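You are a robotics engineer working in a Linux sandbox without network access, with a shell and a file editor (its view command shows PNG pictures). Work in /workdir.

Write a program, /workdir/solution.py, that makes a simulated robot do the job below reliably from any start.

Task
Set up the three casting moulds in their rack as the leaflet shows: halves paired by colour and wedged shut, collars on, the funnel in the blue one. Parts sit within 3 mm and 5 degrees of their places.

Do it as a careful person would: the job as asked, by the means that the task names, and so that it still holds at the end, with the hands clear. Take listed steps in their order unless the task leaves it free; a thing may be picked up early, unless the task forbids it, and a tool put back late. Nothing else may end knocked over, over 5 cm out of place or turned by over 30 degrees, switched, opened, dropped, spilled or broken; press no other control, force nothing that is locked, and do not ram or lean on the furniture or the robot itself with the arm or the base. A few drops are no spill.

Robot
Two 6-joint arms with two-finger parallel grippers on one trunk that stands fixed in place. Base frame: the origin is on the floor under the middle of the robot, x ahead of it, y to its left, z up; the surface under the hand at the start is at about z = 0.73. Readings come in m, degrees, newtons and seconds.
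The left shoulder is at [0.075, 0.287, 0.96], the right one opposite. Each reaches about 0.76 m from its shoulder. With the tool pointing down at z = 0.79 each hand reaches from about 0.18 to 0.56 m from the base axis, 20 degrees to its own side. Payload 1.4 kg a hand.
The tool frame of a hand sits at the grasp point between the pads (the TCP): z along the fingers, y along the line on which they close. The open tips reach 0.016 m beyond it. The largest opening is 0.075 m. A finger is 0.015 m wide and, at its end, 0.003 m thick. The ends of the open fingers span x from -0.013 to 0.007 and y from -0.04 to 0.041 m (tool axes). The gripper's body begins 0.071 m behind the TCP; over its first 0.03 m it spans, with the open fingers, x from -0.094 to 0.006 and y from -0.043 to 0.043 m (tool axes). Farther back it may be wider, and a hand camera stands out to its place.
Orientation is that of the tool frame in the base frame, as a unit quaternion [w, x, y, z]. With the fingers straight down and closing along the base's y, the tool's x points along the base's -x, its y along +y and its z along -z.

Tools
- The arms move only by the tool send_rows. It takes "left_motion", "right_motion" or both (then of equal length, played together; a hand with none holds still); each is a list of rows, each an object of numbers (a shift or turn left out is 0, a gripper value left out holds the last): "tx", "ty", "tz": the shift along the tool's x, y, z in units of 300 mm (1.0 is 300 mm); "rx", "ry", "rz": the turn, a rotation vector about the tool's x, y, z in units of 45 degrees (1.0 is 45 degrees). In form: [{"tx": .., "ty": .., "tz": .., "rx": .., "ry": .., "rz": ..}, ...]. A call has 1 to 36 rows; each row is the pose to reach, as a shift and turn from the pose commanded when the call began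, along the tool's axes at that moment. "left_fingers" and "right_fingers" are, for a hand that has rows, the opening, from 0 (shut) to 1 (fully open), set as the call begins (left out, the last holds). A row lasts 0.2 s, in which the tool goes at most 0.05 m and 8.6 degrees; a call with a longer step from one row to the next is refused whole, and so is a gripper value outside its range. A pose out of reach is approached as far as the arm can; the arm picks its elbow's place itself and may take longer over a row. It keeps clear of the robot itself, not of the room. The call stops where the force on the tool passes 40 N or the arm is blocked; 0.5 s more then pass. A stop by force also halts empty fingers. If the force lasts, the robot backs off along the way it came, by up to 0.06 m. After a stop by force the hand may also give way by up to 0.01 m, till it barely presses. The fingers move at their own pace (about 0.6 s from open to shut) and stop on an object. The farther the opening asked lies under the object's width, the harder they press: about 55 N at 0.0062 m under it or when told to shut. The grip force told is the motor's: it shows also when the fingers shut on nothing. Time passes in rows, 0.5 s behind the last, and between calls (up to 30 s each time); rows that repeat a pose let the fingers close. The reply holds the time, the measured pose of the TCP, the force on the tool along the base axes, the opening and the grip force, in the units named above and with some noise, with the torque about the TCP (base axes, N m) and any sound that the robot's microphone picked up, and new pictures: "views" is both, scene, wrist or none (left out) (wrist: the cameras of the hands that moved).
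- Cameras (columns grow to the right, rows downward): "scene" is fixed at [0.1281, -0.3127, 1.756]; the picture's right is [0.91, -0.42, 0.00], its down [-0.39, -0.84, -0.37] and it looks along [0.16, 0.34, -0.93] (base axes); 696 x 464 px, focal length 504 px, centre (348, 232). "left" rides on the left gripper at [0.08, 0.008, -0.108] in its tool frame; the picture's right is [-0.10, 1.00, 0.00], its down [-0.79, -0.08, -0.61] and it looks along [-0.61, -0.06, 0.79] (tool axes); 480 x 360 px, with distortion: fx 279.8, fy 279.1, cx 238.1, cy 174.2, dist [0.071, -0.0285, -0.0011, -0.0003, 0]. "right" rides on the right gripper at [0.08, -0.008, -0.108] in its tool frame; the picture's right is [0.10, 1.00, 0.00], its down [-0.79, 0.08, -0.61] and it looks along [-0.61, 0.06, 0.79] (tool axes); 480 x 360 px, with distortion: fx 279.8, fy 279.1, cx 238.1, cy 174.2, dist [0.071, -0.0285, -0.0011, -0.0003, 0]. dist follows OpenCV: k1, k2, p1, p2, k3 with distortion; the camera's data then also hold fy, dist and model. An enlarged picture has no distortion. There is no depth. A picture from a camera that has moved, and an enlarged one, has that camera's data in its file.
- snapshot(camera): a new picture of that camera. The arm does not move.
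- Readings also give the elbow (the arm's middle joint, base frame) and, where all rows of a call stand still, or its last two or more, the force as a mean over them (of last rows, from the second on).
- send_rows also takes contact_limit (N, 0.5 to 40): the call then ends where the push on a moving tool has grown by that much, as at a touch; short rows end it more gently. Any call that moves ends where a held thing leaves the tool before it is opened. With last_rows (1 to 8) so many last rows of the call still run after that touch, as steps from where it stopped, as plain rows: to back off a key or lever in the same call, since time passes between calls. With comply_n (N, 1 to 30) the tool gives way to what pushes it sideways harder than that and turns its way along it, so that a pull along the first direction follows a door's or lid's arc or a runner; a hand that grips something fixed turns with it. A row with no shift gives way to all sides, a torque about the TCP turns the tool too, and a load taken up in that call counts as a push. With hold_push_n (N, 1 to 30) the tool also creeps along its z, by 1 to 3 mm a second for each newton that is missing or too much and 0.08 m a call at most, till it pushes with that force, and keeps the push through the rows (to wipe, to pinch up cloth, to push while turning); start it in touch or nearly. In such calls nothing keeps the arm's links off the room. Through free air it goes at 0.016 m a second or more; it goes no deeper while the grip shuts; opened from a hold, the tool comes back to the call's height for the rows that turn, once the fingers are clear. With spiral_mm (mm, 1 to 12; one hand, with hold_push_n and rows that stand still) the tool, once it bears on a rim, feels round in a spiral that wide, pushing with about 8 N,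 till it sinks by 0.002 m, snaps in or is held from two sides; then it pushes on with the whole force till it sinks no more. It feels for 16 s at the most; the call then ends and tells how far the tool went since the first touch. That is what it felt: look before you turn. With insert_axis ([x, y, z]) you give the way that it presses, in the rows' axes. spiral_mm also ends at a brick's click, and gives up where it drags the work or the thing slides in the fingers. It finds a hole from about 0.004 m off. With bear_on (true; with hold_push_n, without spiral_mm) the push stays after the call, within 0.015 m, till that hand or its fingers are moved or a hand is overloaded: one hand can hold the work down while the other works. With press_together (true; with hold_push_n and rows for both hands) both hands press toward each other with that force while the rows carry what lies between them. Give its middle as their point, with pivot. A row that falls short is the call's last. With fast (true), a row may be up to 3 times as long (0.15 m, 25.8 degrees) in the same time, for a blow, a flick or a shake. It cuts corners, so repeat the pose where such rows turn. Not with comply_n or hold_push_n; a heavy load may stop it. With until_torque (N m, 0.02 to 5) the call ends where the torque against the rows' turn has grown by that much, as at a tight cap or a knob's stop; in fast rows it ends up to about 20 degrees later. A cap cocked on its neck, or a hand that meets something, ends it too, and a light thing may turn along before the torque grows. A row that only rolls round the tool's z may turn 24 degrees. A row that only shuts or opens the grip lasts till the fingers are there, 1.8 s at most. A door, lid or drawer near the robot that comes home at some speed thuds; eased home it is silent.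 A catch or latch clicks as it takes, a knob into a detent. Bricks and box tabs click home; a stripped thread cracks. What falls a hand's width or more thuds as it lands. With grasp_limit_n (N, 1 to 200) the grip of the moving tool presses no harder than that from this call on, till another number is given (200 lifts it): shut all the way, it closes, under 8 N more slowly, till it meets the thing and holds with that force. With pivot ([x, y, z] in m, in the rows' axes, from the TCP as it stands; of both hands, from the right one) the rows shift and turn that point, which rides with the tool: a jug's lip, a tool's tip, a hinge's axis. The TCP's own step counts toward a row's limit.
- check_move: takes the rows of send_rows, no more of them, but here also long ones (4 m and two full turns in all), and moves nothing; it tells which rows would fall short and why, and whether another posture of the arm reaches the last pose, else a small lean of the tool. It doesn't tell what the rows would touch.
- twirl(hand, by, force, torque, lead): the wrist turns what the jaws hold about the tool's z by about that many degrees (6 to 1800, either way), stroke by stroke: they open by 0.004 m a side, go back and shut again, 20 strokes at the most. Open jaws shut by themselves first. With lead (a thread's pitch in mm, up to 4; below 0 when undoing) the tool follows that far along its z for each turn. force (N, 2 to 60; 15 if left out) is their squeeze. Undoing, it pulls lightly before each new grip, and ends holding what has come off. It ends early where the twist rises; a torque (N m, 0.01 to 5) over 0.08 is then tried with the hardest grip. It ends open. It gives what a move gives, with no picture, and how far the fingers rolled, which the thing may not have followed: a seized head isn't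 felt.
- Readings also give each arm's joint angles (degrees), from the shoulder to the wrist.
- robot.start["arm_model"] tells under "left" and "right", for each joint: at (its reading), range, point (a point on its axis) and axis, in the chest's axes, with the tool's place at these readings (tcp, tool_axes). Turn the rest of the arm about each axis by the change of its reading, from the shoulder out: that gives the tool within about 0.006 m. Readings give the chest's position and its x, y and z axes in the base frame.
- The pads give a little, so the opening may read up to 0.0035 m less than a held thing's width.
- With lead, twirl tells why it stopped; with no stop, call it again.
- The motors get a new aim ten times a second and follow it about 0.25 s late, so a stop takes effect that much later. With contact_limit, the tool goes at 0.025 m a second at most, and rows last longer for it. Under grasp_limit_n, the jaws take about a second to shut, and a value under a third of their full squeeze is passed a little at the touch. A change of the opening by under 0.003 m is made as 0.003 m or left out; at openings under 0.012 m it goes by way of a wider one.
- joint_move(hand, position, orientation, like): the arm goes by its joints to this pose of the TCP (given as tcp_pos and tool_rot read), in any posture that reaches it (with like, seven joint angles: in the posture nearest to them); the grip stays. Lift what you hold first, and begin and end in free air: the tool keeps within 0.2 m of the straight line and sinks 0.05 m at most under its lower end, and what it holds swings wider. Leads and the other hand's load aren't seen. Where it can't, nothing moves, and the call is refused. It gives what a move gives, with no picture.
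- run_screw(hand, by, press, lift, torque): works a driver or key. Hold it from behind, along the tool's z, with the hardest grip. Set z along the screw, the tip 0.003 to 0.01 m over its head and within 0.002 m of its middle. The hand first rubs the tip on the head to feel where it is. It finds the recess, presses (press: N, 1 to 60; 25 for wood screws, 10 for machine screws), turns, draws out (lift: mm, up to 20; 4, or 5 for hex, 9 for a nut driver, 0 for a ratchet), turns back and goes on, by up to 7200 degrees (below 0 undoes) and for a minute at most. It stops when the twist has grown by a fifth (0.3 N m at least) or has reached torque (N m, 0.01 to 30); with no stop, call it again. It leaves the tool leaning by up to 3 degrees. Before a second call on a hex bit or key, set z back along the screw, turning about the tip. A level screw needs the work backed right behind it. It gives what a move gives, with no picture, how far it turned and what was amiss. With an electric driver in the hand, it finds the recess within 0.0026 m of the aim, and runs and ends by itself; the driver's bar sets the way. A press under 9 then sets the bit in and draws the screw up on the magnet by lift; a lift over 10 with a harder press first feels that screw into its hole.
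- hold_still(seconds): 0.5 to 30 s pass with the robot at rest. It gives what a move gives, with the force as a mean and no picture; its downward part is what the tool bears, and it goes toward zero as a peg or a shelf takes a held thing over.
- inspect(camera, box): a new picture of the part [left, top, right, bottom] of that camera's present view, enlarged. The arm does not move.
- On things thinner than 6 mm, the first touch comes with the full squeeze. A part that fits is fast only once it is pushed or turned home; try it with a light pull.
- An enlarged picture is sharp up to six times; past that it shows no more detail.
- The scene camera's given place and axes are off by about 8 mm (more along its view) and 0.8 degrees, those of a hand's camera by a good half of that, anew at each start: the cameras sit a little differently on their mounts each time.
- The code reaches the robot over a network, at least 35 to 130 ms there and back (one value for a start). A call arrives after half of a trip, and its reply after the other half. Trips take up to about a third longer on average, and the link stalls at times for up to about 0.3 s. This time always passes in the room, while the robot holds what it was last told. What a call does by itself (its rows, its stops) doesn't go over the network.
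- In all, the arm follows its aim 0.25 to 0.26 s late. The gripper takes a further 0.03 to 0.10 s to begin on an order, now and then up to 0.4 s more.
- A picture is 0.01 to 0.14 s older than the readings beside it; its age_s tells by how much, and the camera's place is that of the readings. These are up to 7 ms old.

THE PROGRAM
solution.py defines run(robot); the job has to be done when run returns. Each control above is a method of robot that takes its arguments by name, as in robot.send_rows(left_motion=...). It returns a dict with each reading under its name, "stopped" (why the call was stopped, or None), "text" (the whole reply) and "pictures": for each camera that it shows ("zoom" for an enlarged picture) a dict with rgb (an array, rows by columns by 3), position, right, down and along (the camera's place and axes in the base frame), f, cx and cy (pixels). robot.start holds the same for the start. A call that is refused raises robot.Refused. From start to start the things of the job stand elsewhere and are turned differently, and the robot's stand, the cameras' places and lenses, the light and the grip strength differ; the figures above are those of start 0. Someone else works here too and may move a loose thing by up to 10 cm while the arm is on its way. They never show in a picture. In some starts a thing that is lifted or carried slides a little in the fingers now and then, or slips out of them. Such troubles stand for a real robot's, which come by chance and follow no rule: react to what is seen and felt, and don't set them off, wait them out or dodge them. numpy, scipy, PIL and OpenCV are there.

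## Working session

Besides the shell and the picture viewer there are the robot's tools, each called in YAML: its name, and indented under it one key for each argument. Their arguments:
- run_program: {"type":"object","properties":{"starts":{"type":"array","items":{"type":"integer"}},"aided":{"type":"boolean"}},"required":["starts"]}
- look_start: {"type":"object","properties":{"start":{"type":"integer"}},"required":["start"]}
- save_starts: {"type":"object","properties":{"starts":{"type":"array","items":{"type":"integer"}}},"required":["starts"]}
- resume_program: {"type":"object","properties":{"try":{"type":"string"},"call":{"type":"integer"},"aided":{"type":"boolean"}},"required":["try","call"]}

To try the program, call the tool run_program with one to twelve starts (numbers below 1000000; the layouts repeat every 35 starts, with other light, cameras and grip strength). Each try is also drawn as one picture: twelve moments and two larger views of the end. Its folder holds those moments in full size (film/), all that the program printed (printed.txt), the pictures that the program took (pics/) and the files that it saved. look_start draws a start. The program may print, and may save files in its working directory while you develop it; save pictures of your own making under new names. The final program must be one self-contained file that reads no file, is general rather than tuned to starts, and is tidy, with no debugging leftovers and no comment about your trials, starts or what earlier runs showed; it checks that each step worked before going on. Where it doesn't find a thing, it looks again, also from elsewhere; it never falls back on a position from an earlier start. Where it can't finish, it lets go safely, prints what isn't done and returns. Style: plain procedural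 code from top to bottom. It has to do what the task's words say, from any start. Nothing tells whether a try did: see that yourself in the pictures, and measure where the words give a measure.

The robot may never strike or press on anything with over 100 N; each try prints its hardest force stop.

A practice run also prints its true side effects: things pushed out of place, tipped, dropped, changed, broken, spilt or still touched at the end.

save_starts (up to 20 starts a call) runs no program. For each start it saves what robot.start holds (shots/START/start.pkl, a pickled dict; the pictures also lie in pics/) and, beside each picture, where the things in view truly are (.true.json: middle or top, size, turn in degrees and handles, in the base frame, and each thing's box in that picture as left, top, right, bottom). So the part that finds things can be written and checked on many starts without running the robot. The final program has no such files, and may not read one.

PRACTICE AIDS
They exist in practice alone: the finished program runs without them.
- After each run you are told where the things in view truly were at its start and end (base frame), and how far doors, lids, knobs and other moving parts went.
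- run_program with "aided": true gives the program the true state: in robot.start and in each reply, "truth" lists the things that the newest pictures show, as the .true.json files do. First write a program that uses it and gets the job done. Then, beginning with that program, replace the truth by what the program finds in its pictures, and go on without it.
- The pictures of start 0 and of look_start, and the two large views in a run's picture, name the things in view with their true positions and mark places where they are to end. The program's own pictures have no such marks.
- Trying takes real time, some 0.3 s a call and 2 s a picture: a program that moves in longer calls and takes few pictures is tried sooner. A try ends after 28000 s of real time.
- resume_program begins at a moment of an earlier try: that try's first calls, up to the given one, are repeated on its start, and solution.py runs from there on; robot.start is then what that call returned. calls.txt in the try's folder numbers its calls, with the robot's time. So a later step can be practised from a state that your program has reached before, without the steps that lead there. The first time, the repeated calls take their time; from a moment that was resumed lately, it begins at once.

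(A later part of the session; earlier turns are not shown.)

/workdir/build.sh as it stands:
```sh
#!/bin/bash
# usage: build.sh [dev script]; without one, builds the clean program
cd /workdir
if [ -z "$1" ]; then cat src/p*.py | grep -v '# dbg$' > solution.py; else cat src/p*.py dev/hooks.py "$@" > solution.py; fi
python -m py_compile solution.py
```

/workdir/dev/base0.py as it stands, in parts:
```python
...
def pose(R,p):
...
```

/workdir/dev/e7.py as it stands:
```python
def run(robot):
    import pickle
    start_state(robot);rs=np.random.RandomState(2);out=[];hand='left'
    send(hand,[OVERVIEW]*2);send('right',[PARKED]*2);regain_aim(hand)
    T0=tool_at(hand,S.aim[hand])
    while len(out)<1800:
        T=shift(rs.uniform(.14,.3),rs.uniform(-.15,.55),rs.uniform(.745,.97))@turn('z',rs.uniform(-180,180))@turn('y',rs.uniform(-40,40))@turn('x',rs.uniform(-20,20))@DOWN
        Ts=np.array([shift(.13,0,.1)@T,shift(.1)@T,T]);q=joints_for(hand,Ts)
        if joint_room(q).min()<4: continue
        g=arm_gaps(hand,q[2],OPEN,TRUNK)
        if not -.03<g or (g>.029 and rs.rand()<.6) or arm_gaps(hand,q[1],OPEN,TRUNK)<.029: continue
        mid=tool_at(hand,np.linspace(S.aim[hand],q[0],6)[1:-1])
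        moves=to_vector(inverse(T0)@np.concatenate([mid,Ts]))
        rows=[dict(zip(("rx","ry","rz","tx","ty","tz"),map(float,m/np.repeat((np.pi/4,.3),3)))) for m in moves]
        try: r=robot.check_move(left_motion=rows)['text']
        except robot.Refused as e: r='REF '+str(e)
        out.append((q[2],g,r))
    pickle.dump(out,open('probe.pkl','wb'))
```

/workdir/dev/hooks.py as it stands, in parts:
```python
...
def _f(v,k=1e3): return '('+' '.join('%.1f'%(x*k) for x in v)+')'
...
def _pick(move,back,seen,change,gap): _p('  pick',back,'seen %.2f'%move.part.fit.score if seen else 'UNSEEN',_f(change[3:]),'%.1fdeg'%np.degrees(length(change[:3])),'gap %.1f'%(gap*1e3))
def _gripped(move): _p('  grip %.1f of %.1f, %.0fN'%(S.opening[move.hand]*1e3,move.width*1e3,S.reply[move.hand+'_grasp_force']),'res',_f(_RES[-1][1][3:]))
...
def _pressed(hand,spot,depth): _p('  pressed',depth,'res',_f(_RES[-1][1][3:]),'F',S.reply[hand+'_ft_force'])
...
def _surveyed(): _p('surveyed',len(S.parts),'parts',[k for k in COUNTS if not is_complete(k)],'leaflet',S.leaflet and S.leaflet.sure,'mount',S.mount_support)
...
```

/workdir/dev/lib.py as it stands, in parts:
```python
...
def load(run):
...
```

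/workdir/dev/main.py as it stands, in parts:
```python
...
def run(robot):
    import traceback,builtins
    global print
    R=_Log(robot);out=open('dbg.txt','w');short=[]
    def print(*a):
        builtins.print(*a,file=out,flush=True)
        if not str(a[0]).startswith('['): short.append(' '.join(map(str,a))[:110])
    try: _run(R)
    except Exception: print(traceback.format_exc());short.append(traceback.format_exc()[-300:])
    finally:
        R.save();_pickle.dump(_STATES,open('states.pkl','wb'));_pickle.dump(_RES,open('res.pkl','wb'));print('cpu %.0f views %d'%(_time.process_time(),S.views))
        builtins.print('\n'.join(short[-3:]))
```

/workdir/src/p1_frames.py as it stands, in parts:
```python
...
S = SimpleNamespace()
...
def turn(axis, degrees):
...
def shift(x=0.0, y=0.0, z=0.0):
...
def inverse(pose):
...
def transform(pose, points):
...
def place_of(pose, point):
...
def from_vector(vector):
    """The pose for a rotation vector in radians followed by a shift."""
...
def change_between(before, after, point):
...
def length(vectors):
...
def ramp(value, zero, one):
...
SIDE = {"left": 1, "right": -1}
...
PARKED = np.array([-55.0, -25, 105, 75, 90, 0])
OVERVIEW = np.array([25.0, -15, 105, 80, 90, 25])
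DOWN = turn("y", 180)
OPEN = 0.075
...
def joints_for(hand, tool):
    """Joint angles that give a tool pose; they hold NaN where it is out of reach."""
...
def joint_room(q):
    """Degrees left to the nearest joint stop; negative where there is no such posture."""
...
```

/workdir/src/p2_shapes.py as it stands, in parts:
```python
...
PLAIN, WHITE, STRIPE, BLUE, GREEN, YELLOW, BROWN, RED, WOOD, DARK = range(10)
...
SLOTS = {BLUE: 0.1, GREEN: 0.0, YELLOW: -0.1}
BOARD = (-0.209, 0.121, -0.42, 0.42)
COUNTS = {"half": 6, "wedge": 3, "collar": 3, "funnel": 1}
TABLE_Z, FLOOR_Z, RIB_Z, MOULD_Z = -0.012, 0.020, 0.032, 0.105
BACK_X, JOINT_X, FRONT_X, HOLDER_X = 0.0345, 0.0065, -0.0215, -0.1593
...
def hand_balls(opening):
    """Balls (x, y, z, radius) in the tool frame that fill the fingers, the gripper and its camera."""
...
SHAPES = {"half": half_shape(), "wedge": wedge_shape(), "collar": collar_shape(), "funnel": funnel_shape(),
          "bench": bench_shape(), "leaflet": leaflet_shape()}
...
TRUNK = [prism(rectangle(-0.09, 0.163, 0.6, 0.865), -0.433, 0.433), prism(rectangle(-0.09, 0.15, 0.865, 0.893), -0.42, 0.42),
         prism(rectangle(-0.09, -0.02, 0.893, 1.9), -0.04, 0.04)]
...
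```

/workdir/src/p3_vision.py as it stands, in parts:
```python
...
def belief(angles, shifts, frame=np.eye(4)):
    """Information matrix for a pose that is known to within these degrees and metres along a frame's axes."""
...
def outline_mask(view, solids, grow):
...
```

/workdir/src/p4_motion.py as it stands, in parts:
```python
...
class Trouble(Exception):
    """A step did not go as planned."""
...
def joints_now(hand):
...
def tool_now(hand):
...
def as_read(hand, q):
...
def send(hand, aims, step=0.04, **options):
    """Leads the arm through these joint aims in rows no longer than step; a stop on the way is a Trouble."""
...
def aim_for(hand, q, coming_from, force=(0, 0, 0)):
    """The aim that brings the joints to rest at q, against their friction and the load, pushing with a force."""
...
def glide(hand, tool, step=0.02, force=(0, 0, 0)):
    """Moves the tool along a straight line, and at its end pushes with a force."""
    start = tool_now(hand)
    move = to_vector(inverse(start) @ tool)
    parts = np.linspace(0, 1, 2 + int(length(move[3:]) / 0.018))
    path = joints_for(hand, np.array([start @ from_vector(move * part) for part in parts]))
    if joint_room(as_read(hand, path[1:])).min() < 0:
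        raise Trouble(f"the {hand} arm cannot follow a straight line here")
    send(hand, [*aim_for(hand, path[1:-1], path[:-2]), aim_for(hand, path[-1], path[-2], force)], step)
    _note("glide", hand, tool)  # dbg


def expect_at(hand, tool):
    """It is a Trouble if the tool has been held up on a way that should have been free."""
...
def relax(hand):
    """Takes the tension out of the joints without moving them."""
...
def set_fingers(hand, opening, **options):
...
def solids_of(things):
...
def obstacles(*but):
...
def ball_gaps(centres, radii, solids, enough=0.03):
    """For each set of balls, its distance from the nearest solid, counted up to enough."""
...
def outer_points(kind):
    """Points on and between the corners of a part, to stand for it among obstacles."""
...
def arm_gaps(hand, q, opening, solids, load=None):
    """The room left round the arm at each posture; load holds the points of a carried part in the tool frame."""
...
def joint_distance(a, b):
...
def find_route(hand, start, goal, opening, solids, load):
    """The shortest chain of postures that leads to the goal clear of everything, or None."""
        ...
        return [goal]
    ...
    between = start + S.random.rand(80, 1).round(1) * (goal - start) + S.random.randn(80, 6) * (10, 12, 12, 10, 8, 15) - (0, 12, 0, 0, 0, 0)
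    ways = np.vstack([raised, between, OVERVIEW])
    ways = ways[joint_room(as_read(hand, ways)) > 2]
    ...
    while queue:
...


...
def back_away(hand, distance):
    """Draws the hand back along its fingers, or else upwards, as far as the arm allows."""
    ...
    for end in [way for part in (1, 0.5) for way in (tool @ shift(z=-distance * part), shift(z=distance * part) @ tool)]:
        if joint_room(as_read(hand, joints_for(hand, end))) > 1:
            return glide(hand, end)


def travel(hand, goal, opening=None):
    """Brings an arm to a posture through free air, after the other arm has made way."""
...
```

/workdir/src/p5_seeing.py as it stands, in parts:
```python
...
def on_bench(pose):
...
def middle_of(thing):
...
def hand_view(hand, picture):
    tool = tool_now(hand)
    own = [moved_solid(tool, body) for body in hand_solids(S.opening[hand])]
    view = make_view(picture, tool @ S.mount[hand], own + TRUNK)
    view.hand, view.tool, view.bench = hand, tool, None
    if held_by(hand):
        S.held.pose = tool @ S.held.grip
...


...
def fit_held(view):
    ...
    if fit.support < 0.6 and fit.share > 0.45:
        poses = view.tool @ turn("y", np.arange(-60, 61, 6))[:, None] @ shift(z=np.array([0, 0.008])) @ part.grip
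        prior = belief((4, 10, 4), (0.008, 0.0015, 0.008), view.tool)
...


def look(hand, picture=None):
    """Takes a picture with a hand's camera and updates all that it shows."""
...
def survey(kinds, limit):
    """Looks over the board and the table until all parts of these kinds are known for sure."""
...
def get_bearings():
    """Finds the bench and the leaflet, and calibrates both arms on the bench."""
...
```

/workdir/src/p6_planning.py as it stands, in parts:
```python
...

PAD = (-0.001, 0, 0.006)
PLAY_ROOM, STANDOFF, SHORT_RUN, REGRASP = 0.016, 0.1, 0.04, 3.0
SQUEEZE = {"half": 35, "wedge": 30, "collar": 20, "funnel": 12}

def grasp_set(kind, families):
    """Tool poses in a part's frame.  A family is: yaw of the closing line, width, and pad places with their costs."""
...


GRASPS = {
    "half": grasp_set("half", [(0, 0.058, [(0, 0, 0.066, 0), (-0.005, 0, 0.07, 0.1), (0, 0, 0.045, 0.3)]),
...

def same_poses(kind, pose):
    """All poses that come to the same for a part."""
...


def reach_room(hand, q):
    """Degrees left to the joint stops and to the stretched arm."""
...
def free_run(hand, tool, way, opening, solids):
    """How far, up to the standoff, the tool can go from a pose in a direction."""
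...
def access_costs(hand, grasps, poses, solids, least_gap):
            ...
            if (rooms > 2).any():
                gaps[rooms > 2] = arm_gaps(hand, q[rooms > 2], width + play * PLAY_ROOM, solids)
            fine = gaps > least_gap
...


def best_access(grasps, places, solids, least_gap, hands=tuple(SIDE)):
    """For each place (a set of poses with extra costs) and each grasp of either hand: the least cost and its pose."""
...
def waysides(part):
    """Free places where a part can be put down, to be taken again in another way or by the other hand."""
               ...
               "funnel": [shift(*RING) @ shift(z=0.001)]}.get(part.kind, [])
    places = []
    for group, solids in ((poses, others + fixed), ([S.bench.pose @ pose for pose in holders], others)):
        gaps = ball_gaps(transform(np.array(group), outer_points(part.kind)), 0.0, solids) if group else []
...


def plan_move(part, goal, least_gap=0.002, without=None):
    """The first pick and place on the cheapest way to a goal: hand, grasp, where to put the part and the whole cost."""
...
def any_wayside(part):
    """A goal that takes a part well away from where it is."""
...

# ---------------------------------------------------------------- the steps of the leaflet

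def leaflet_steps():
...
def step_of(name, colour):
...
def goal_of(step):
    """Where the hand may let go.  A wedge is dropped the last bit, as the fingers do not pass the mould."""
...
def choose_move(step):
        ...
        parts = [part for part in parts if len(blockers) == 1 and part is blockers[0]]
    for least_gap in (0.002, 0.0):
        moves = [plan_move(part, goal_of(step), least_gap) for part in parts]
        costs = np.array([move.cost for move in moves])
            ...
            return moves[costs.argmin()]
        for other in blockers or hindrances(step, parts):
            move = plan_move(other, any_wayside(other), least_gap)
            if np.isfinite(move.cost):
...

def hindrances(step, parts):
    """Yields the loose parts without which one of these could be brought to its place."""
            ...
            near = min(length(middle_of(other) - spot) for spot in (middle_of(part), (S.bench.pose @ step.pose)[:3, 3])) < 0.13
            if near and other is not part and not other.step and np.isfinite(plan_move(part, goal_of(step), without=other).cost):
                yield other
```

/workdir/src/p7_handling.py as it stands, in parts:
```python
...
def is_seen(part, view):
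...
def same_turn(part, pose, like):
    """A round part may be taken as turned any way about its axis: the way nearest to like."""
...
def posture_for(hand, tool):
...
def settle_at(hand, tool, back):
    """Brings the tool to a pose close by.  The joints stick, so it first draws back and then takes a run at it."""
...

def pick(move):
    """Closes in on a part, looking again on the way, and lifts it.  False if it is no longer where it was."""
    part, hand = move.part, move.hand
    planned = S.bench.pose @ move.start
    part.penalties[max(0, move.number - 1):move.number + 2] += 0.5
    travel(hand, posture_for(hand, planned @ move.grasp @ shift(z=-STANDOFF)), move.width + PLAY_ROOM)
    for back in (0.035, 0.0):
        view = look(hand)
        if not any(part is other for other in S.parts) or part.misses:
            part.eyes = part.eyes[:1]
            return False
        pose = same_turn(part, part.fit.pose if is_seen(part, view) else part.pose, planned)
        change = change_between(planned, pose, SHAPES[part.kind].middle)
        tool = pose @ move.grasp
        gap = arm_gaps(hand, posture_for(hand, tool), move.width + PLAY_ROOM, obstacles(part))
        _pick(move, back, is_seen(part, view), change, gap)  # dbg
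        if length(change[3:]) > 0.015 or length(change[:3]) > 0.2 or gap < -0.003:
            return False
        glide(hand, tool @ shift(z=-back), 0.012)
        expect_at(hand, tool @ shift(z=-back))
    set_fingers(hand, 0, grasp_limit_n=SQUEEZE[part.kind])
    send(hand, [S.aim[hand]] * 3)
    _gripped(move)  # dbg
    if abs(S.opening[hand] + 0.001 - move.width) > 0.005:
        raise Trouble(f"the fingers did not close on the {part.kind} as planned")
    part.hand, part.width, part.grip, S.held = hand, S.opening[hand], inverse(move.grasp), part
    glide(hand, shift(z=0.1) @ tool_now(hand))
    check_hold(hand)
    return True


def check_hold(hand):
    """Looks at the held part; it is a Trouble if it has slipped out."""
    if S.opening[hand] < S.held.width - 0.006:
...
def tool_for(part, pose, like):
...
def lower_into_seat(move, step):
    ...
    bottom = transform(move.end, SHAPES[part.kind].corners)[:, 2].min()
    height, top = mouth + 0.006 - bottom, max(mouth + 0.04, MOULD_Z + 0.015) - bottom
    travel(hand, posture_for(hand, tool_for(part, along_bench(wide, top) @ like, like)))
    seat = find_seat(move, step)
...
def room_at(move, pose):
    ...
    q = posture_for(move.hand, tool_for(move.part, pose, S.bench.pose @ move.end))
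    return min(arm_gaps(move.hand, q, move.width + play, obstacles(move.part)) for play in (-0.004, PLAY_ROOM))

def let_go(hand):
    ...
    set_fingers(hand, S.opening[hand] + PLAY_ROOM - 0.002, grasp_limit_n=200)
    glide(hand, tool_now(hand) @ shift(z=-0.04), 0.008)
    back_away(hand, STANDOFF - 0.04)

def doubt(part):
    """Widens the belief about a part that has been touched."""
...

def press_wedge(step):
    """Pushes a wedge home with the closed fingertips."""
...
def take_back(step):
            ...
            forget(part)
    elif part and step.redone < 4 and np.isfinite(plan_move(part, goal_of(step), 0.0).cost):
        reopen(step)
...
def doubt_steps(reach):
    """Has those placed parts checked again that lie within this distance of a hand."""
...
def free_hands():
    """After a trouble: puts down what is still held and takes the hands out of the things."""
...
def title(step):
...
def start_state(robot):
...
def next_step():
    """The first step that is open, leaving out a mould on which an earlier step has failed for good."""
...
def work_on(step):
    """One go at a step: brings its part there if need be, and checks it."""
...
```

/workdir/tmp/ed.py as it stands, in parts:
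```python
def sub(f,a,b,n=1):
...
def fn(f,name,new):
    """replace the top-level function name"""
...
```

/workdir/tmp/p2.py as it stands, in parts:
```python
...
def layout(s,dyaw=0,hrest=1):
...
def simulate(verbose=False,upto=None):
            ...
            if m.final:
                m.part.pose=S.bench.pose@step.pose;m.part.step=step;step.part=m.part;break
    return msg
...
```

View /workdir/tmp/a.png

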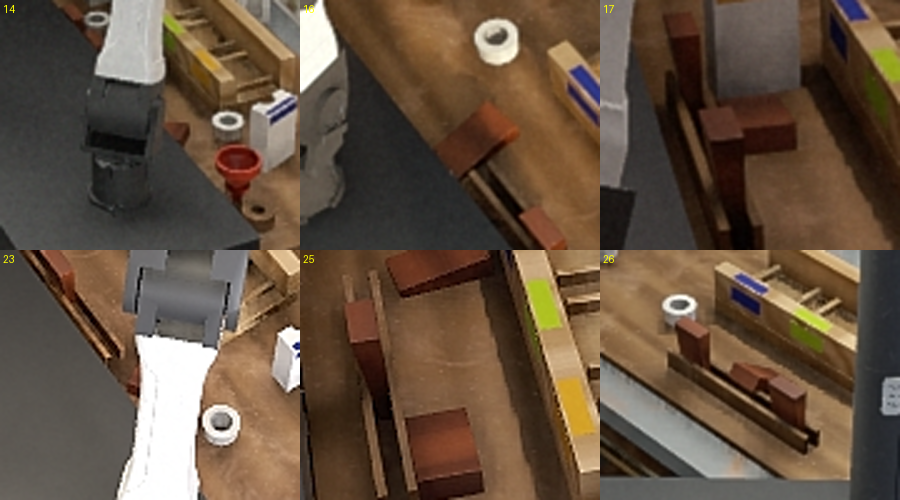

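```bash
cd /workdir && cat > tmp/e.py <<'E'
exec(open('tmp/ed.py').read())
fn(6,'grasp_set','''
def opening_for(width):
    return min(width + PLAY_ROOM, OPEN)


def grasp_set(kind, families):
    """Tool poses in a part's frame.  A family is: the turn of the closing line, the width, and pad places with their costs."""
    tools, widths, costs = [], [], []
    for line, width, pads in families:
        for number, (*pad, cost) in enumerate(pads):
            for flip in (0,) if SHAPES[kind].axial else (0, 180):
                leans = turn("y", np.arange(-180, 180, 12) + 6 * (number % 2))
                poses = shift(*pad) @ line @ turn("z", flip) @ leans @ DOWN @ shift(*-np.array(PAD))
                balls = hand_balls(width + PLAY_ROOM)
                free = poses[ball_gaps(transform(poses, balls[:, :3]), balls[:, 3], SHAPES[kind].solids) > 0.005]
                tools, widths, costs = tools + list(free), widths + [width] * len(free), costs + [cost] * len(free)
    return SimpleNamespace(tools=np.array(tools), widths=np.array(widths), costs=np.array(costs))
''')
s=open('src/p6_planning.py').read();i=s.index('GRASPS = {');j=s.index('def same_poses')
s=s[:i]+'''ACROSS, THROUGH, LENGTHWISE = np.eye(4), turn("z", 90), turn("x", 90)
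GRASPS = {
    "half": grasp_set("half", [
        (ACROSS, 0.058, [(0, 0, 0.066, 0), (-0.005, 0, 0.07, 0.1), (0, 0, 0.045, 0.3), (-0.01, 0, 0.077, 1.5), (0.01, 0, 0.077, 1.5)]),
        (THROUGH, 0.028, [(0, y, z, 2) for y, z in ((-0.021, 0.045), (-0.023, 0.077), (0.021, 0.045), (0.023, 0.077), (-0.021, 0.07))]
         + [(0, 0.021, 0.07, 2)])]),
    "wedge": grasp_set("wedge", [
        (ACROSS, 0.04, [(-0.011, 0, 0.067, 0), (-0.009, 0, 0.06, 0.1), (-0.002, 0, 0.06, 0.5), (-0.002, 0, 0.066, 0.5),
                        (-0.001, 0, 0.05, 0.6), (0.001, 0, 0.038, 1), (-0.014, 0, 0.06, 0.5), (-0.013, 0, 0.045, 1)]),
        (THROUGH, 0.015, [(-0.0075, y, 0.052, 2) for y in (-0.01, 0.01)]),
        (LENGTHWISE, 0.07, [(x, y, 0.035, 4) for x in (0.005, -0.012) for y in (-0.008, 0.008)])]),
    "collar": grasp_set("collar", [(ACROSS, 0.039, [(0, 0, 0.0205, 0), (0, 0, 0.0205, 0.1)])]),
    "funnel": grasp_set("funnel", [(ACROSS, 0.056, [(0, 0, 0.053, 0), (0, 0, 0.053, 0.1)])]),
}


'''+s[j:]
open('src/p6_planning.py','w').write(s)
sub(6,"q[rooms > 2], width + play * PLAY_ROOM, solids)","q[rooms > 2], opening_for(width) if play else width, solids)")
sub(6,"""    places = []
    for group, solids in ((poses, others + fixed), ([S.bench.pose @ pose for pose in holders], others)):""","""    tops = [shift(JOINT_X, y, MOULD_Z) @ turn("z", yaw) @ shift(*rest[:2, 2] * 0.003) @ rest for colour, y in SLOTS.items()
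            for yaw in range(0, 360, 15) for rest in form.rests[1:3] if part.kind == "wedge" and step_of("front half", colour).done]
    places = []
    for group, solids in ((poses, others + fixed), ([S.bench.pose @ pose for pose in holders], others),
                          ([S.bench.pose @ pose for pose in tops], solids_of([x for x in S.parts if x is not part and x.kind != "half"]))):""")
E
python tmp/e.py; sed -i 's/m.part.step=step;step.part=m.part;break/m.part.step=step;step.part=m.part;step.done=True;break/; s/+(.n. if m.width<.03 else ..)/+("n" if m.width<.03 else "e" if m.width>.06 else "")+("T" if not m.final and m.end[2,3]>.09 else "")/' tmp/p2.py
(python tmp/p2.py 6 16 18 24 25 34 8 28 > tmp/o1.txt 2>&1 & python tmp/p2.py 1 3 10 14 17 23 26 > tmp/o2.txt 2>&1; wait); sort -n tmp/o1.txt tmp/o2.txt | cut -c1-250
```

```text
1 n13  fb:l>9.4n fb:L1.0 fy:L3.4 cy:l>5.5 cy:R1.3 fb:r>5.1 fb:R0.6 t30
3 n13  wy:l>5.9 wy:L2.2 t23
6 n13  wg:L2.6 wy:r>12.8T wy:R6.7 t37
8 n13  by:l>12.0 by:l>6.4 by:R0.1 fb:r>4.0 fb:L1.0 wy:R2.6 t13
10 n13  bb:r>3.8 bb:L0.8 fb:l>9.4n fb:L1.0 wy:R2.6 t11
14 n13  wy:r>13.7T wy:R6.6 t34
16 n13  fg:L3.4 wy:FAIL t7
17 n13  fg:l>4.0 fg:L1.0 wg:l>5.6 wg:L1.9 wy:FAIL t19
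18 n13  bb:r>4.4 bb:L1.4 bg:r>5.7 bg:R1.2 fg:FAIL fy:L5.3 wy:l>13.9T wy:R5.5 cb:l>8.1 cb:L2.5 cg:l>5.5 cg:R1.6 cy:FAIL t38
23 n13  fb:l>4.0 fb:L1.0 wy:FAIL t6
24 n13  fb:r>5.4 fb:L1.0 fg:l>4.9 fg:L1.6 wy:l>13.6T wy:l>7.9 wy:L1.9 t31
25 n13  wg:l>20.0eT wg:l>7.6 wg:L2.2 wy:FAIL t22
26 n13  bb:L4.2 bg:r>3.8 bg:L0.8 fb:r>4.1 fb:L1.1 fg:FAIL fy:FAIL wy:l>5.4 wy:L0.5 cb:l>7.7 cb:L2.5 cy:l>6.0 cy:R1.7 t41
28 n13  bg:l>12.9n bg:l>6.7n bg:L0.1 wy:R2.6 t11
34 n13  bb:L2.5n wy:l>18.9eT wy:l>7.3 wy:L1.9 t25
```

```bash
cd /workdir && cat > tmp/p6.py <<'E'
exec(open('tmp/p2.py').read())
def diag(s,sel,show=3):
    layout(s);B=S.bench.pose
    part=sel([p for p in S.parts]);G=GRASPS[part.kind]
    if part.kind!='half': S.parts=[p for p in S.parts if p.kind!='half' and (p is part or p.kind!=part.kind)]
    names=['stand','plate','mast','cyl','cyl','table']+['floor','back','front','rail1','rail2']+['ring']*6+['board','leaflet']+[p.kind for p in S.parts if p is not part for _ in SHAPES[p.kind].solids]
    solids=obstacles(part);out=[]
    print(s,part.kind,_f(middle_of(part)),'x',part.pose[:3,0].round(2),'z',part.pose[:3,2].round(2))
    for hand in SIDE:
      for P in same_poses(part.kind,part.pose):
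        T=P@G.tools
        qs=np.array([joints_for(hand,shift(z=l)@T@shift(z=-b)) for l,b in ((0,0),(0,SHORT_RUN),(SHORT_RUN,0))])
        room=reach_room(hand,qs).min(0)
        for i in np.flatnonzero((room>0)&(T[:,2,2]<-.1)):
            g=np.array([arm_gaps(hand,qs[:,i],opening_for(G.widths[i]),[b]).min() for b in solids])
            out.append((min(g.min()*1e3,room[i]),hand,G.widths[i],room[i],np.degrees(np.arccos(-T[i,2,2])),[(names[j],round(g[j]*1e3)) for j in np.flatnonzero(g<.002)],place_of(G.tools[i],PAD)))
    for o in sorted(out,key=lambda o:-o[0])[:show]: print('   %.1f %s w%.3f room%.0f tilt%.0f'%o[:5],o[5],_f(o[6]))
ly=lambda k:lambda P:[p for p in P if p.kind=='wedge' and p.tilt>5][k]
far=lambda kind,k:lambda P:sorted([p for p in P if p.kind==kind],key=lambda p:-length(p.centre[:2]-(.06,.3)))[k]
at_=lambda x,y:lambda P:min(P,key=lambda p:length(p.centre[:2]-(x,y)))
if 'p6' in sys.argv[0]:
  for s,f in [(16,ly(0)),(17,ly(0)),(23,ly(0)),(25,ly(0)),(25,ly(1)),(18,at_(.8,.17)),(18,at_(.75,.27)),(26,at_(.81,.166)),(26,at_(.785,.288))]: diag(s,f)
E
python tmp/p6.py
```

```text
16 wedge (225.0 326.0 745.5) x [-0.15 -0.02  0.99] z [0.98 0.14 0.16]
   -5.1 left w0.040 room35 tilt3 [('stand', -2), ('plate', -5), ('front', -2)] (-2.0 0.0 66.0)
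   -10.0 left w0.070 room30 tilt43 [('stand', -10), ('rail1', -8), ('rail2', -3), ('board', -5)] (5.0 -8.0 35.0)
   -10.2 left w0.040 room34 tilt3 [('stand', -10), ('plate', -10), ('front', -10), ('board', -3)] (-9.0 0.0 60.0)
17 wedge (248.0 236.0 745.5) x [0.   0.16 0.99] z [-0.02 -0.99  0.16]
   -3.6 left w0.040 room36 tilt9 [('rail2', -4), ('board', -3)] (-11.0 0.0 67.0)
   -3.6 left w0.040 room44 tilt21 [('rail1', 1), ('rail2', -4), ('board', -3)] (-11.0 0.0 67.0)
   -3.6 left w0.040 room32 tilt3 [('rail2', -4)] (-2.0 0.0 66.0)
23 wedge (240.0 -64.0 745.5) x [0.13 0.08 0.99] z [-0.85 -0.51  0.16]
   2.2 left w0.040 room20 tilt33 [] (1.0 0.0 38.0)
   -0.2 right w0.070 room42 tilt26 [('board', 0)] (5.0 8.0 35.0)
   -0.8 left w0.070 room42 tilt20 [('stand', 0), ('front', -1), ('board', 0)] (5.0 -8.0 35.0)
25 wedge (267.0 208.0 745.5) x [-0.15 -0.02  0.99] z [0.98 0.15 0.16]
   2.8 left w0.070 room12 tilt31 [] (5.0 -8.0 35.0)
   2.0 left w0.070 room11 tilt20 [('stand', 2), ('board', 2)] (5.0 -8.0 35.0)
   1.7 left w0.070 room10 tilt15 [('rail2', 2), ('board', 2)] (5.0 8.0 35.0)
25 wedge (242.0 16.0 745.5) x [0.   0.16 0.99] z [-0.   -0.99  0.16]
   2.0 right w0.040 room26 tilt45 [] (-1.0 0.0 50.0)
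   2.0 left w0.040 room31 tilt39 [] (-1.0 0.0 50.0)
   2.0 left w0.040 room32 tilt39 [] (-2.0 0.0 60.0)
18 half (799.4 174.4 784.0) x [-0.96 -0.28  0.  ] z [0. 0. 1.]
   -15.3 left w0.058 room8 tilt84 [('table', -13), ('board', -15), ('collar', -7), ('collar', -8), ('half', -14)] (10.0 0.0 77.0)
18 collar (751.0 274.0 755.0) x [0.53 0.85 0.  ] z [0. 0. 1.]
   -1.4 left w0.039 room10 tilt54 [('board', -1)] (0.0 0.0 20.5)
   -1.4 left w0.039 room9 tilt54 [('board', -1)] (0.0 0.0 20.5)
   -1.4 left w0.039 room12 tilt54 [('board', -1)] (0.0 0.0 20.5)
26 half (809.1 165.8 784.0) x [0.57 0.82 0.  ] z [0. 0. 1.]
   -10.3 left w0.028 room5 tilt78 [('table', 2), ('board', -10)] (0.0 23.0 77.0)
   -17.3 left w0.028 room3 tilt78 [('table', -5), ('board', -17)] (0.0 21.0 70.0)
   -44.9 left w0.028 room3 tilt84 [('table', -45), ('board', -17)] (0.0 21.0 45.0)
26 half (784.8 287.7 784.0) x [-0.52  0.86  0.  ] z [0. 0. 1.]
   -5.6 left w0.028 room4 tilt66 [('front', -6)] (0.0 21.0 70.0)
   -7.6 left w0.028 room5 tilt66 [('front', -8)] (0.0 23.0 77.0)
   -10.3 left w0.028 room16 tilt78 [('table', 2), ('floor', -1), ('front', -1), ('board', -10), ('collar', -8)] (0.0 23.0 77.0)
```

```bash
cd /workdir && cat > tmp/e.py <<'E'
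exec(open('tmp/ed.py').read())
sub(6,"[(0, 0, 0.0205, 0), (0, 0, 0.0205, 0.1)]","[(0, 0, 0.0205, 0), (0, 0, 0.0235, 0.3)]")
sub(6,"(-0.01, 0, 0.077, 1.5), (0.01, 0, 0.077, 1.5)]","(-0.01, 0, 0.081, 1.5), (0.01, 0, 0.081, 1.5)]")
sub(6,"(-0.023, 0.077), (0.021, 0.045), (0.023, 0.077), (-0.021, 0.07))]\n         + [(0, 0.021, 0.07, 2)])]),","(-0.023, 0.081), (0.021, 0.045), (0.023, 0.081), (-0.021, 0.07))]\n         + [(0, 0.021, 0.07, 2)])]),")
fn(6,'plan_move','''
def entries(part, tight):
    """The ways to bring the open fingers round a part, in its frame.  Where it is tight, they may come in off the
    middle or askew, and push the part into line as they close."""
    tools = GRASPS[part.kind].tools
    if not tight or SHAPES[part.kind].axial:
        return tools[None]
    spare = (np.minimum(GRASPS[part.kind].widths + PLAY_ROOM, OPEN) - GRASPS[part.kind].widths) / 2
    pads, up = shift(*place_of(tools, PAD).T), part.pose[2, :3]
    askew = [pads @ from_vector(np.r_[up * np.radians(angle), 0, 0, 0]) @ inverse(pads) @ tools for angle in (-6, 6, -12, 12)]
    return np.array([tools, tools @ shift(0, -0.7 * spare), tools @ shift(0, 0.7 * spare), *askew])


def plan_move(part, goal, tight=False, without=None):
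    """The first pick and place on the cheapest way to a goal: hand, grasp, where to put the part and the whole cost."""
    grasps, solids, least_gap = GRASPS[part.kind], obstacles(part, without), 0.0 if tight else 0.002
    source, ways_in = SimpleNamespace(poses=same_poses(part.kind, part.pose), costs=0.0), entries(part, tight)
    first, taken = np.concatenate([best_access(SimpleNamespace(tools=tools, widths=grasps.widths), [source], solids, least_gap)
                                   for tools in ways_in], 1)
    first += np.array([0, 2, 2, 3, 3, 5, 5])[:len(first), None]
    own, way_in = np.tile(grasps.costs, 2), first.argmin(0)
    first = first.min(0) + own + part.penalties
    (last,), (put,) = best_access(grasps, [goal], solids, least_gap)
    to_go, via = last, np.full(len(last), -1)
    if np.isfinite(first).any() and (first + last).min() > first.min() + last.min() + REGRASP:
        places = waysides(part)
        between, chosen = best_access(grasps, places, solids, 0.003)
        for _ in range(3):
            onward = between + REGRASP + (between + own + to_go).min(1)[:, None]
            via, to_go = np.where(onward.min(0) < last, onward.argmin(0), -1), np.minimum(onward.min(0), last)
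    i = (first + to_go).argmin()
    hand, grasp = list(SIDE)[i // len(grasps.tools)], i % len(grasps.tools)
    end = goal.poses[put[i]] if via[i] < 0 else places[via[i]].poses[chosen[via[i], i]]
    return SimpleNamespace(part=part, cost=(first + to_go)[i], hand=hand, number=i, grasp=grasps.tools[grasp], width=grasps.widths[grasp],
                           entry=ways_in[way_in[i], grasp], start=on_bench(source.poses[int(taken[way_in[i], i])]), end=on_bench(end),
                           final=via[i] < 0)
''')
sub(6,"""    for least_gap in (0.002, 0.0):
        moves = [plan_move(part, goal_of(step), least_gap) for part in parts]""","""    for tight in (False, True):
        moves = [plan_move(part, goal_of(step), tight) for part in parts]""")
sub(6,"for other in blockers or hindrances(step, parts):\n            move = plan_move(other, any_wayside(other), least_gap)","for other in blockers or hindrances(step, parts, tight):\n            move = plan_move(other, any_wayside(other), tight)")
sub(6,"def hindrances(step, parts):","def hindrances(step, parts, tight):")
sub(6,"plan_move(part, goal_of(step), without=other)","plan_move(part, goal_of(step), tight, other)")
sub(7,"plan_move(part, goal_of(step), 0.0)","plan_move(part, goal_of(step), True)")
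fn(7,'pick','''
def pick(move):
    """Closes in on a part, looking again on the way, and lifts it.  False if it is no longer where it was."""
    part, hand, opening = move.part, move.hand, opening_for(move.width)
    planned = S.bench.pose @ move.start
    tool = planned @ move.entry
    part.penalties[max(0, move.number - 1):move.number + 2] += 0.5
    standoff = free_run(hand, tool, -tool[:3, 2], opening, obstacles(part))
    travel(hand, posture_for(hand, tool @ shift(z=-standoff)), opening)
    for back in (min(0.035, standoff - 0.012), 0.0):
        view = look(hand)
        if not any(part is other for other in S.parts) or part.misses:
            part.eyes = part.eyes[:1]
            return False
        pose = same_turn(part, part.fit.pose if is_seen(part, view) else part.pose, planned)
        change = change_between(planned, pose, SHAPES[part.kind].middle)
        tool = pose @ move.entry
        gap = arm_gaps(hand, posture_for(hand, tool), opening, obstacles(part))
        _pick(move, back, is_seen(part, view), change, gap)  # dbg
        if length(change[3:]) > 0.015 or length(change[:3]) > 0.2 or gap < -0.003:
            return False
        glide(hand, tool @ shift(z=-back), 0.012)
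        expect_at(hand, tool @ shift(z=-back))
    set_fingers(hand, 0, grasp_limit_n=SQUEEZE[part.kind])
    send(hand, [S.aim[hand]] * 3)
    _gripped(move)  # dbg
    if abs(S.opening[hand] + 0.001 - move.width) > 0.005:
        raise Trouble(f"the fingers did not close on the {part.kind} as planned")
    part.hand, part.width, part.grip, S.held = hand, S.opening[hand], inverse(move.grasp), part
    glide(hand, shift(z=free_run(hand, tool, (0, 0, 1), move.width, obstacles(part))) @ tool_now(hand))
    check_hold(hand)
    return True
''')
sub(7,"""    height, top = mouth + 0.006 - bottom, max(mouth + 0.04, MOULD_Z + 0.015) - bottom
""","""    mouth = max(mouth, bottom + 0.008)
    height, top = mouth + 0.006 - bottom, max(mouth + 0.04, MOULD_Z + 0.015) - bottom
    if not step:
        top = min(top, free_run(hand, tool_for(part, like, like), (0, 0, 1), move.width, obstacles(part)))
""")
sub(7,"""for play in (-0.004, PLAY_ROOM))""","""for play in (-0.002, opening_for(move.width) - move.width))""")
sub(7,"""    glide(hand, tool_now(hand) @ shift(z=-0.04), 0.008)
    back_away(hand, STANDOFF - 0.04)""","""    tool = tool_now(hand)
    distance = free_run(hand, tool, -tool[:3, 2], S.opening[hand], TRUNK + solids_of([S.bench]))
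    glide(hand, tool @ shift(z=-min(distance, SHORT_RUN)), 0.008)
    if distance > SHORT_RUN + 0.005:
        glide(hand, tool @ shift(z=-distance))""")
sub(4,"""        if joint_room(as_read(hand, joints_for(hand, end))) > 1:""","""        q = joints_for(hand, end)
        if joint_room(as_read(hand, q)) > 1 and arm_gaps(hand, q, S.opening[hand], TRUNK) > 0:""")
sub(4,"""    ways = np.vstack([raised, between, OVERVIEW])""","""    drawn_in = [end + (OVERVIEW - end) * (0, 1, 1, 1, 1, 0) * part for end in (start, goal) for part in (0.15, 0.3, 0.6, 1)]
    ways = np.vstack([raised, drawn_in, between, OVERVIEW])""")
sub(5,"""poses = view.tool @ turn("y", np.arange(-60, 61, 6))[:, None] @ shift(z=np.array([0, 0.008])) @ part.grip""",
 """moves = np.concatenate([shift(z=np.array([0, 0.008])), turn("x", (-10, 10))])
        poses = view.tool @ turn("y", np.arange(-60, 61, 6))[:, None] @ moves @ part.grip""")
sub(7,"""def run(robot):
    start_state(robot)
    try:
        get_bearings()
        survey(COUNTS, 24)
        _surveyed()  # dbg
        for last_check in (False, True):
            if last_check:
                doubt_steps(np.inf)
            while step := next_step():
                try:
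                    work_on(step)
                except Trouble as trouble:
                    print(f"{title(step)}: {trouble}")
                    step.tries += step.part is not None
                    doubt_steps(0.1)
                    free_hands()
        for hand in SIDE:
            travel(hand, PARKED)
""","""def work_through_steps():
    while step := next_step():
        try:
            work_on(step)
        except Trouble as trouble:
            print(f"{title(step)}: {trouble}")
            step.tries += step.part is not None
            doubt_steps(0.1)
            free_hands()


def run(robot):
    start_state(robot)
    try:
        get_bearings()
        survey(COUNTS, 24)
        _surveyed()  # dbg
        work_through_steps()
        doubt_steps(np.inf)
        work_through_steps()
        for hand in SIDE:
            travel(hand, PARKED)
""")
E
python tmp/e.py; sed -i 's/+("T" if not m.final/+("" if np.allclose(m.entry,m.grasp) else "~")+("T" if not m.final/' tmp/p2.py
(python tmp/p2.py 16 18 25 > tmp/o1.txt 2>&1 & python tmp/p2.py 1 17 23 26 > tmp/o2.txt 2>&1; wait); sort -n tmp/o1.txt tmp/o2.txt | cut -c1-250
```

```text
1 n13  fb:l>9.2n fb:L1.0 fy:L3.4 fb:r>5.1 fb:R0.6 t13
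16 n13  wy:FAIL t6
17 n13  fg:l>4.0 fg:L1.0 wg:l>5.6 wg:L1.9 wy:FAIL t19
18 n13  bb:r>4.4 bb:L1.4 bg:r>5.7 bg:R1.2 fg:FAIL fy:L4.4 wy:l>13.9T wy:R5.5 cb:L3.0 cy:L4.4 t28
23 n13  fb:l>4.0 fb:L1.0 wy:l>20.2e~T wy:R7.3 t23
25 n13  wg:l>20.0eT wg:l>7.6 wg:L2.2 wy:FAIL t25
26 n13  bb:L4.0 bg:r>3.8 bg:L0.8 fb:r>4.1 fb:L1.1 fg:FAIL fy:l>11.8n~ fy:R0.7 wy:l>6.9 wy:L2.0 cy:L2.8 t14
```

```bash
cd /workdir && cat > dev/resume.py <<'E'
def _restore(robot,run,v):
    """state before look v of an earlier try; resume at the call number printed by tmp/r.py"""
    h,i,x=_pickle.load(open(f'/workdir/runs/{run}/states.pkl','rb'))[v-1]
    S.__dict__.update(_pickle.loads(x));S.robot=robot;S.last_view={};S.finger_mask={};S.views=0
    for k,s in enumerate(S.steps): s.layer=min(k//3,4)
    for p in S.parts:
        p.seen_in=-1
        if len(p.penalties)!=2*len(GRASPS[p.kind].tools): p.penalties=np.zeros(2*len(GRASPS[p.kind].tools))
    for hand in SIDE:
        pic=robot.snapshot(camera=hand)['pictures'][hand];o=S.opening[hand];S.opening[hand]=OPEN;view=hand_view(hand,pic);S.opening[hand]=o
        S.last_view[hand]=view;S.finger_mask[hand]=outline_mask(view,view.blockers[:-len(TRUNK)],20)
E
cat > tmp/r.py <<'E'
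import pickle,sys
st=pickle.load(open(f'runs/{sys.argv[1]}/states.pkl','rb'))
for v in sys.argv[2:]: print('view',v,st[int(v)-1][0],'resume at call',st[int(v)-1][1]-1)
E
grep -n "cost" runs/016_start6/dbg.txt | head -12 | cut -c1-130; head -3 runs/016_start6/calls.txt | cut -c1-150
```

```text
2:[38 v16] back half blue right final cost 1.2 from (4.8 -344.7 -0.4) w58 tilt 36>36
12:[64 v24] back half green left final cost 0.3 from (-114.1 370.5 0.2) w58 tilt 0>0
21:[89 v31] back half yellow left final cost 0.4 from (0.7 235.2 0.3) w58 tilt 24>24
32:[117 v40] front half blue left final cost 1.6 from (76.6 358.7 -0.5) w58 tilt 36>36
43:[145 v49] front half green right final cost 1.0 from (-7.9 -245.3 0.1) w58 tilt 36>36
53:[172 v57] front half yellow left final cost 1.4 from (102.2 -35.0 -0.2) w58 tilt 24>24
63:[199 v65] wedge blue left final cost 1.9 from (-129.0 4.4 0.4) w40 tilt 0>0
82:[249 v81] wedge green left final cost 2.3 from (-153.8 74.5 0.1) w40 tilt 0>0
135:[368 v129] back half yellow right final cost 1.3 from (19.8 -98.5 20.2) w58 tilt 12>12
147:[405 v142] back half yellow right final cost 1.2 from (78.0 -291.8 -1.3) w58 tilt 12>12
165:[462 v165] back half yellow right final cost 1.9 from (14.8 -101.6 20.9) w58 tilt 12>12
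174:[512 v183] back half yellow right final cost 0.6 from (-1.8 -341.0 -0.3) w58 tilt 12>12
1 7.9 s send_rows
2 8.0 s snapshot
3 11.9 s send_rows
```

```bash
cd /workdir && cat > tmp/e.py <<'E'
exec(open('tmp/ed.py').read())
sub(4,"""    send(hand, [*aim_for(hand, path[1:-1], path[:-2]), aim_for(hand, path[-1], path[-2], force)], step)""","""    send(hand, aim_for(hand, path[1:], path[:-1], force), step)""")
sub(4,"Moves the tool along a straight line, and at its end pushes with a force.","Moves the tool along a straight line, pushing with a force.")
sub(6,"""# ---------------------------------------------------------------- the steps of the leaflet
""",'''def plan_touch(spots, solids):
    """The hand and the pose about its closed fingertips with which it can best touch these spots; None if there is none."""
    leans = turn("z", np.arange(0, 360, 15))[:, None] @ turn("y", np.arange(-30, 31, 10))[:, None, None] @ turn("x", (-15, 0, 15))
    leans, options = leans.reshape(-1, 4, 4) @ DOWN @ shift(*-np.array(FINGERTIP)), []
    for hand in SIDE:
        q = joints_for(hand, shift(z=np.array([-0.004, 0.03, 0.06]))[:, None, None] @ shift(*np.transpose(spots))[:, None] @ leans)
        room = reach_room(hand, q).min((0, 1))
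        gaps = arm_gaps(hand, np.nan_to_num(q), 0.0, solids).min((0, 1))
        costs = ramp(room, 14, 2) + 3 * ramp(gaps, 0.006, 0) - 4 * leans[:, 2, 2] ** 2 + 0.002 * joint_distance(q[2, 0], joints_now(hand))
        options += [(costs[i], hand, leans[i]) for i in np.flatnonzero((room > 2) & (gaps > 0.001))]
    return min(options, key=lambda option: option[0])[1:] if options else None


def top_of(part):
    """The point of a part's upper side that lies over its middle."""
    middle, planes = middle_of(part), solids_of([part])[0].planes
    upper = planes[planes[:, 2] > 0.1]
    return middle + (0, 0, (-(upper[:, :3] @ middle + upper[:, 3]) / upper[:, 2]).min())


def plan_drag(part):
    """A way to draw a lying wedge with the fingertips to where there is room to take it; None if there is none."""
    ways = np.array([(reach * np.cos(angle), reach * np.sin(angle), 0) for reach in (0.02, 0.04, 0.07, 0.1) for angle in np.arange(16) * np.pi / 8])
    poses = shift(*(ways * np.linspace(0.25, 1, 4)[:, None, None]).transpose(2, 0, 1)) @ part.pose
    solids, points = obstacles(part), transform(part.pose, outer_points(part.kind))
    points = points[points[:, 2] > S.bench.pose[2, 3] + 0.004]
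    gaps = ball_gaps(transform(poses @ inverse(part.pose), points), 0.0, [body for body in solids if body.corners[:, 2].max() > points[:, 2].min()])
    free = (gaps.min(0) > min(0.003, ball_gaps(points, 0.0, solids) - 0.002)) & (place_of(on_bench(poses[-1]), SHAPES[part.kind].middle)[:, 0] > BOARD[0] + 0.03)
    costs = best_access(GRASPS[part.kind], [SimpleNamespace(poses=pose[None], costs=0.0) for pose in poses[-1]], solids, 0.003)[0]
    costs = np.sort(costs + np.tile(GRASPS[part.kind].costs, 2), 1)[:, :4].clip(max=9).mean(1) + 10 * length(ways) + 9 * ~free
    for i in costs.argsort()[:5]:
        touch = plan_touch([top_of(part), top_of(part) + ways[i]], solids) if costs[i] < 9 else None
        if touch:
            return SimpleNamespace(part=part, hand=touch[0], lean=touch[1], way=ways[i])
    return None


# ---------------------------------------------------------------- the steps of the leaflet
''')
sub(6,"PAD = (-0.001, 0, 0.006)","PAD, FINGERTIP = (-0.001, 0, 0.006), (0.004, 0, 0.0153)")
fn(7,'press_wedge','''
def bring_fingertips(hand, lean, part, find_spot):
    """Looks at a part from above a spot on it, and brings the closed fingertips close over that spot."""
    tool = shift(*find_spot(part)) @ lean
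    height = free_run(hand, tool, (0, 0, 1), OPEN, obstacles(part))
    travel(hand, posture_for(hand, shift(z=max(height, 0.06)) @ tool), OPEN if height > 0.06 else 0.03)
    view = look(hand)
    if part.misses and not part.step:
        raise Trouble(f"the {part.kind} is not where it was")
    spot = find_spot(SimpleNamespace(kind=part.kind, pose=part.fit.pose) if is_seen(part, view) else part)
    set_fingers(hand, 0)
    glide(hand, shift(*spot + (0, 0, 0.02)) @ lean)
    settle_at(hand, shift(*spot + (0, 0, 0.012)) @ lean, shift(z=0.006))
    return spot


def lift_fingertips(hand, part):
    relax(hand)
    tool = tool_now(hand)
    glide(hand, shift(z=0.025) @ tool, 0.008)
    glide(hand, shift(z=0.06) @ tool)
    if arm_gaps(hand, joints_now(hand), OPEN, obstacles(part)) > 0.005:
        set_fingers(hand, OPEN)
    look(hand)


def drag(plan):
    """Draws a lying part along the board under the closed fingertips."""
    part, hand = plan.part, plan.hand
    spot = bring_fingertips(hand, plan.lean, part, top_of)
    glide(hand, shift(*spot - (0, 0, 0.007)) @ plan.lean, 0.004)
    start = tool_now(hand)
    glide(hand, shift(*plan.way) @ start, 0.005, (0, 0, -3))
    part.pose = shift(*(tool_now(hand) - start)[:2, 3]) @ part.pose
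    part.spread, part.eyes = np.linalg.inv(belief((1, 1, 15), (0.008, 0.008, 0.001))), []
    lift_fingertips(hand, part)


def head_of(wedge):
    return place_of(wedge.pose, (-0.0105, 0, 0.07))


def press_wedge(step):
    """Pushes a wedge home with the closed fingertips."""
    wedge = step.part
    touch = plan_touch([head_of(wedge) - (0, 0, 0.004)], obstacles(wedge))
    if not touch:
        raise Trouble("no way to press the wedge")
    hand, lean = touch
    spot = bring_fingertips(hand, lean, wedge, head_of)
    for push in (4, 8, 14, 20):
        spot[2] = min(spot[2], place_of(tool_now(hand), FINGERTIP)[2])
        glide(hand, shift(*spot - (0, 0, 0.001)) @ lean, 0.004, (0, 0, -push))
        _pressed(hand, spot, push)  # dbg
    step.presses += 1
    wedge.pose = S.bench.pose @ shift(0, on_bench(wedge.pose)[1, 3] - step.pose[1, 3]) @ step.pose
    for name in ("back half", "front half", "wedge"):
        doubt(step_of(name, step.colour).part)
    lift_fingertips(hand, wedge)
''')
E
python tmp/e.py; cat > dev/e8.py <<'E'
def _run(robot):
    _restore(robot,'016_start6',65);look('left')
    w=[p for p in S.parts if p.kind=='wedge' and p.pose[2,2]<.5][0]
    for k in range(2):
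        plan=plan_drag(w)
        if k: plan.way=-plan.way*.5
        print('drag',plan.hand,_f(plan.way),'from',_f(on_bench(w.pose)[:3,3]),_f(middle_of(w)),[t for t in robot.truth if 'wedge' in t['name'] and t['tilt']>5][0]['centre'])
        drag(plan);print('after',_f(middle_of(w)),w.misses,[(t['centre'],t['yaw']) for t in robot.truth if 'wedge' in t['name'] and t['tilt']>5])
E
sed -i 's/short\[-3:\]/short[-4:]/' dev/main.py; ./build.sh dev/resume.py dev/main.py dev/e8.py; python tmp/r.py 016_start6 65; cat > tmp/p7.py <<'E'
exec(open('tmp/p2.py').read())
for s in (6,14,16,17,23,24,25,34,18):
    layout(s);S.read={h:OVERVIEW for h in SIDE};S.play={h:0 for h in SIDE};simulate(upto=('wedge',BLUE))
    for p in S.parts:
        if p.kind=='wedge' and p.tilt>5:
            t0=time.time();d=plan_drag(p);print(s,d and (d.hand,_f(d.way),'tilt %.0f'%np.degrees(np.arccos(-d.lean[2,2]))),'%.0fs'%(time.time()-t0))
E
python tmp/p7.py
```

```text
view 65 left resume at call 198
6 ('right', '(-0.0 -20.0 0.0)', 'tilt 0') 1s
14 ('right', '(20.0 0.0 0.0)', 'tilt 0') 1s
16 ('left', '(0.0 70.0 0.0)', 'tilt 0') 0s
17 ('left', '(0.0 100.0 0.0)', 'tilt 0') 1s
23 None 1s
24 ('left', '(-14.1 -14.1 0.0)', 'tilt 0') 1s
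25 None 0s
25 ('left', '(-0.0 -40.0 0.0)', 'tilt 0') 1s
34 ('left', '(-18.5 7.7 0.0)', 'tilt 0') 0s
18 ('left', '(0.0 100.0 0.0)', 'tilt 10') 0s
```

resume_program:
  try: "016_start6"
  call: 198
  aided: true

```text
start 6: the program ran to its end; ended at 381 s after 27 calls; force stops 0; side effects: none; picture: runs/019_start6/film.png
truly, at the start (base frame, m): blue-striped mould half middle [0.444, 0.388, 0.784], turned 177.0 degrees; blue-striped mould half middle [0.371, -0.314, 0.784], turned -87.0 degrees; wooden wedge middle [0.206, 0.105, 0.777], turned -90.0 degrees; pouring collar middle [0.338, 0.335, 0.755], turned -19.0 degrees; green-striped mould half middle [0.253, 0.398, 0.784], turned -33.0 degrees; green-striped mould half middle [0.362, -0.214, 0.784], turned 78.0 degrees; wooden wedge middle [0.232, 0.039, 0.777], turned -113.0 degrees; pouring collar middle [0.28, 0.259, 0.755], turned -62.0 degrees; yellow-striped mould half middle [0.368, 0.266, 0.784], turned -139.0 degrees; yellow-striped mould half middle [0.471, -0.005, 0.784], turned 105.0 degrees; wooden wedge middle [0.231, -0.127, 0.746], turned -1.0 degrees; pouring collar middle [0.3, -0.25, 0.755], turned -79.0 degrees; slip funnel middle [0.25, -0.335, 0.773], turned -90.0 degrees; casting rack middle [0.369, 0.03, 0.777], turned -90.0 degrees; casting mould board middle [0.325, 0.03, 0.748], turned -90.0 degrees; casting mould leaflet middle [0.651, 0.101, 0.863], turned -79.0 degrees
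truly, at the end (base frame, m): blue-striped mould half middle [0.362, 0.129, 0.804], turned 89.0 degrees; blue-striped mould half middle [0.387, 0.129, 0.804], turned -91.0 degrees; pouring collar middle [0.338, 0.335, 0.755], turned -19.0 degrees; green-striped mould half middle [0.388, 0.029, 0.804], turned -90.0 degrees; green-striped mould half middle [0.363, 0.029, 0.804], turned 90.0 degrees; wooden wedge middle [0.232, 0.039, 0.777], turned -113.0 degrees; pouring collar middle [0.28, 0.259, 0.755], turned -62.0 degrees; yellow-striped mould half middle [0.388, -0.069, 0.804], turned -90.0 degrees; yellow-striped mould half middle [0.363, -0.069, 0.804], turned 90.0 degrees; wooden wedge middle [0.234, -0.136, 0.746], turned -1.0 degrees; pouring collar middle [0.3, -0.25, 0.755], turned -79.0 degrees; slip funnel middle [0.25, -0.335, 0.773], turned -90.0 degrees; casting mould board middle [0.325, 0.03, 0.748], turned -90.0 degrees; casting rack middle [0.369, 0.03, 0.777], turned -90.0 degrees
after (232.4 -132.7 747.0) 0 [([0.234, -0.136, 0.746], -1.0)]
drag left (-3.8 9.2 -0.0) from (-135.1 -133.3 7.8) (232.4 -132.7 747.0) [0.234, -0.136, 0.746]
after (232.3 -132.2 747.4) 0 [([0.234, -0.136, 0.746], -1.0)]
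cpu 10 views 5
```

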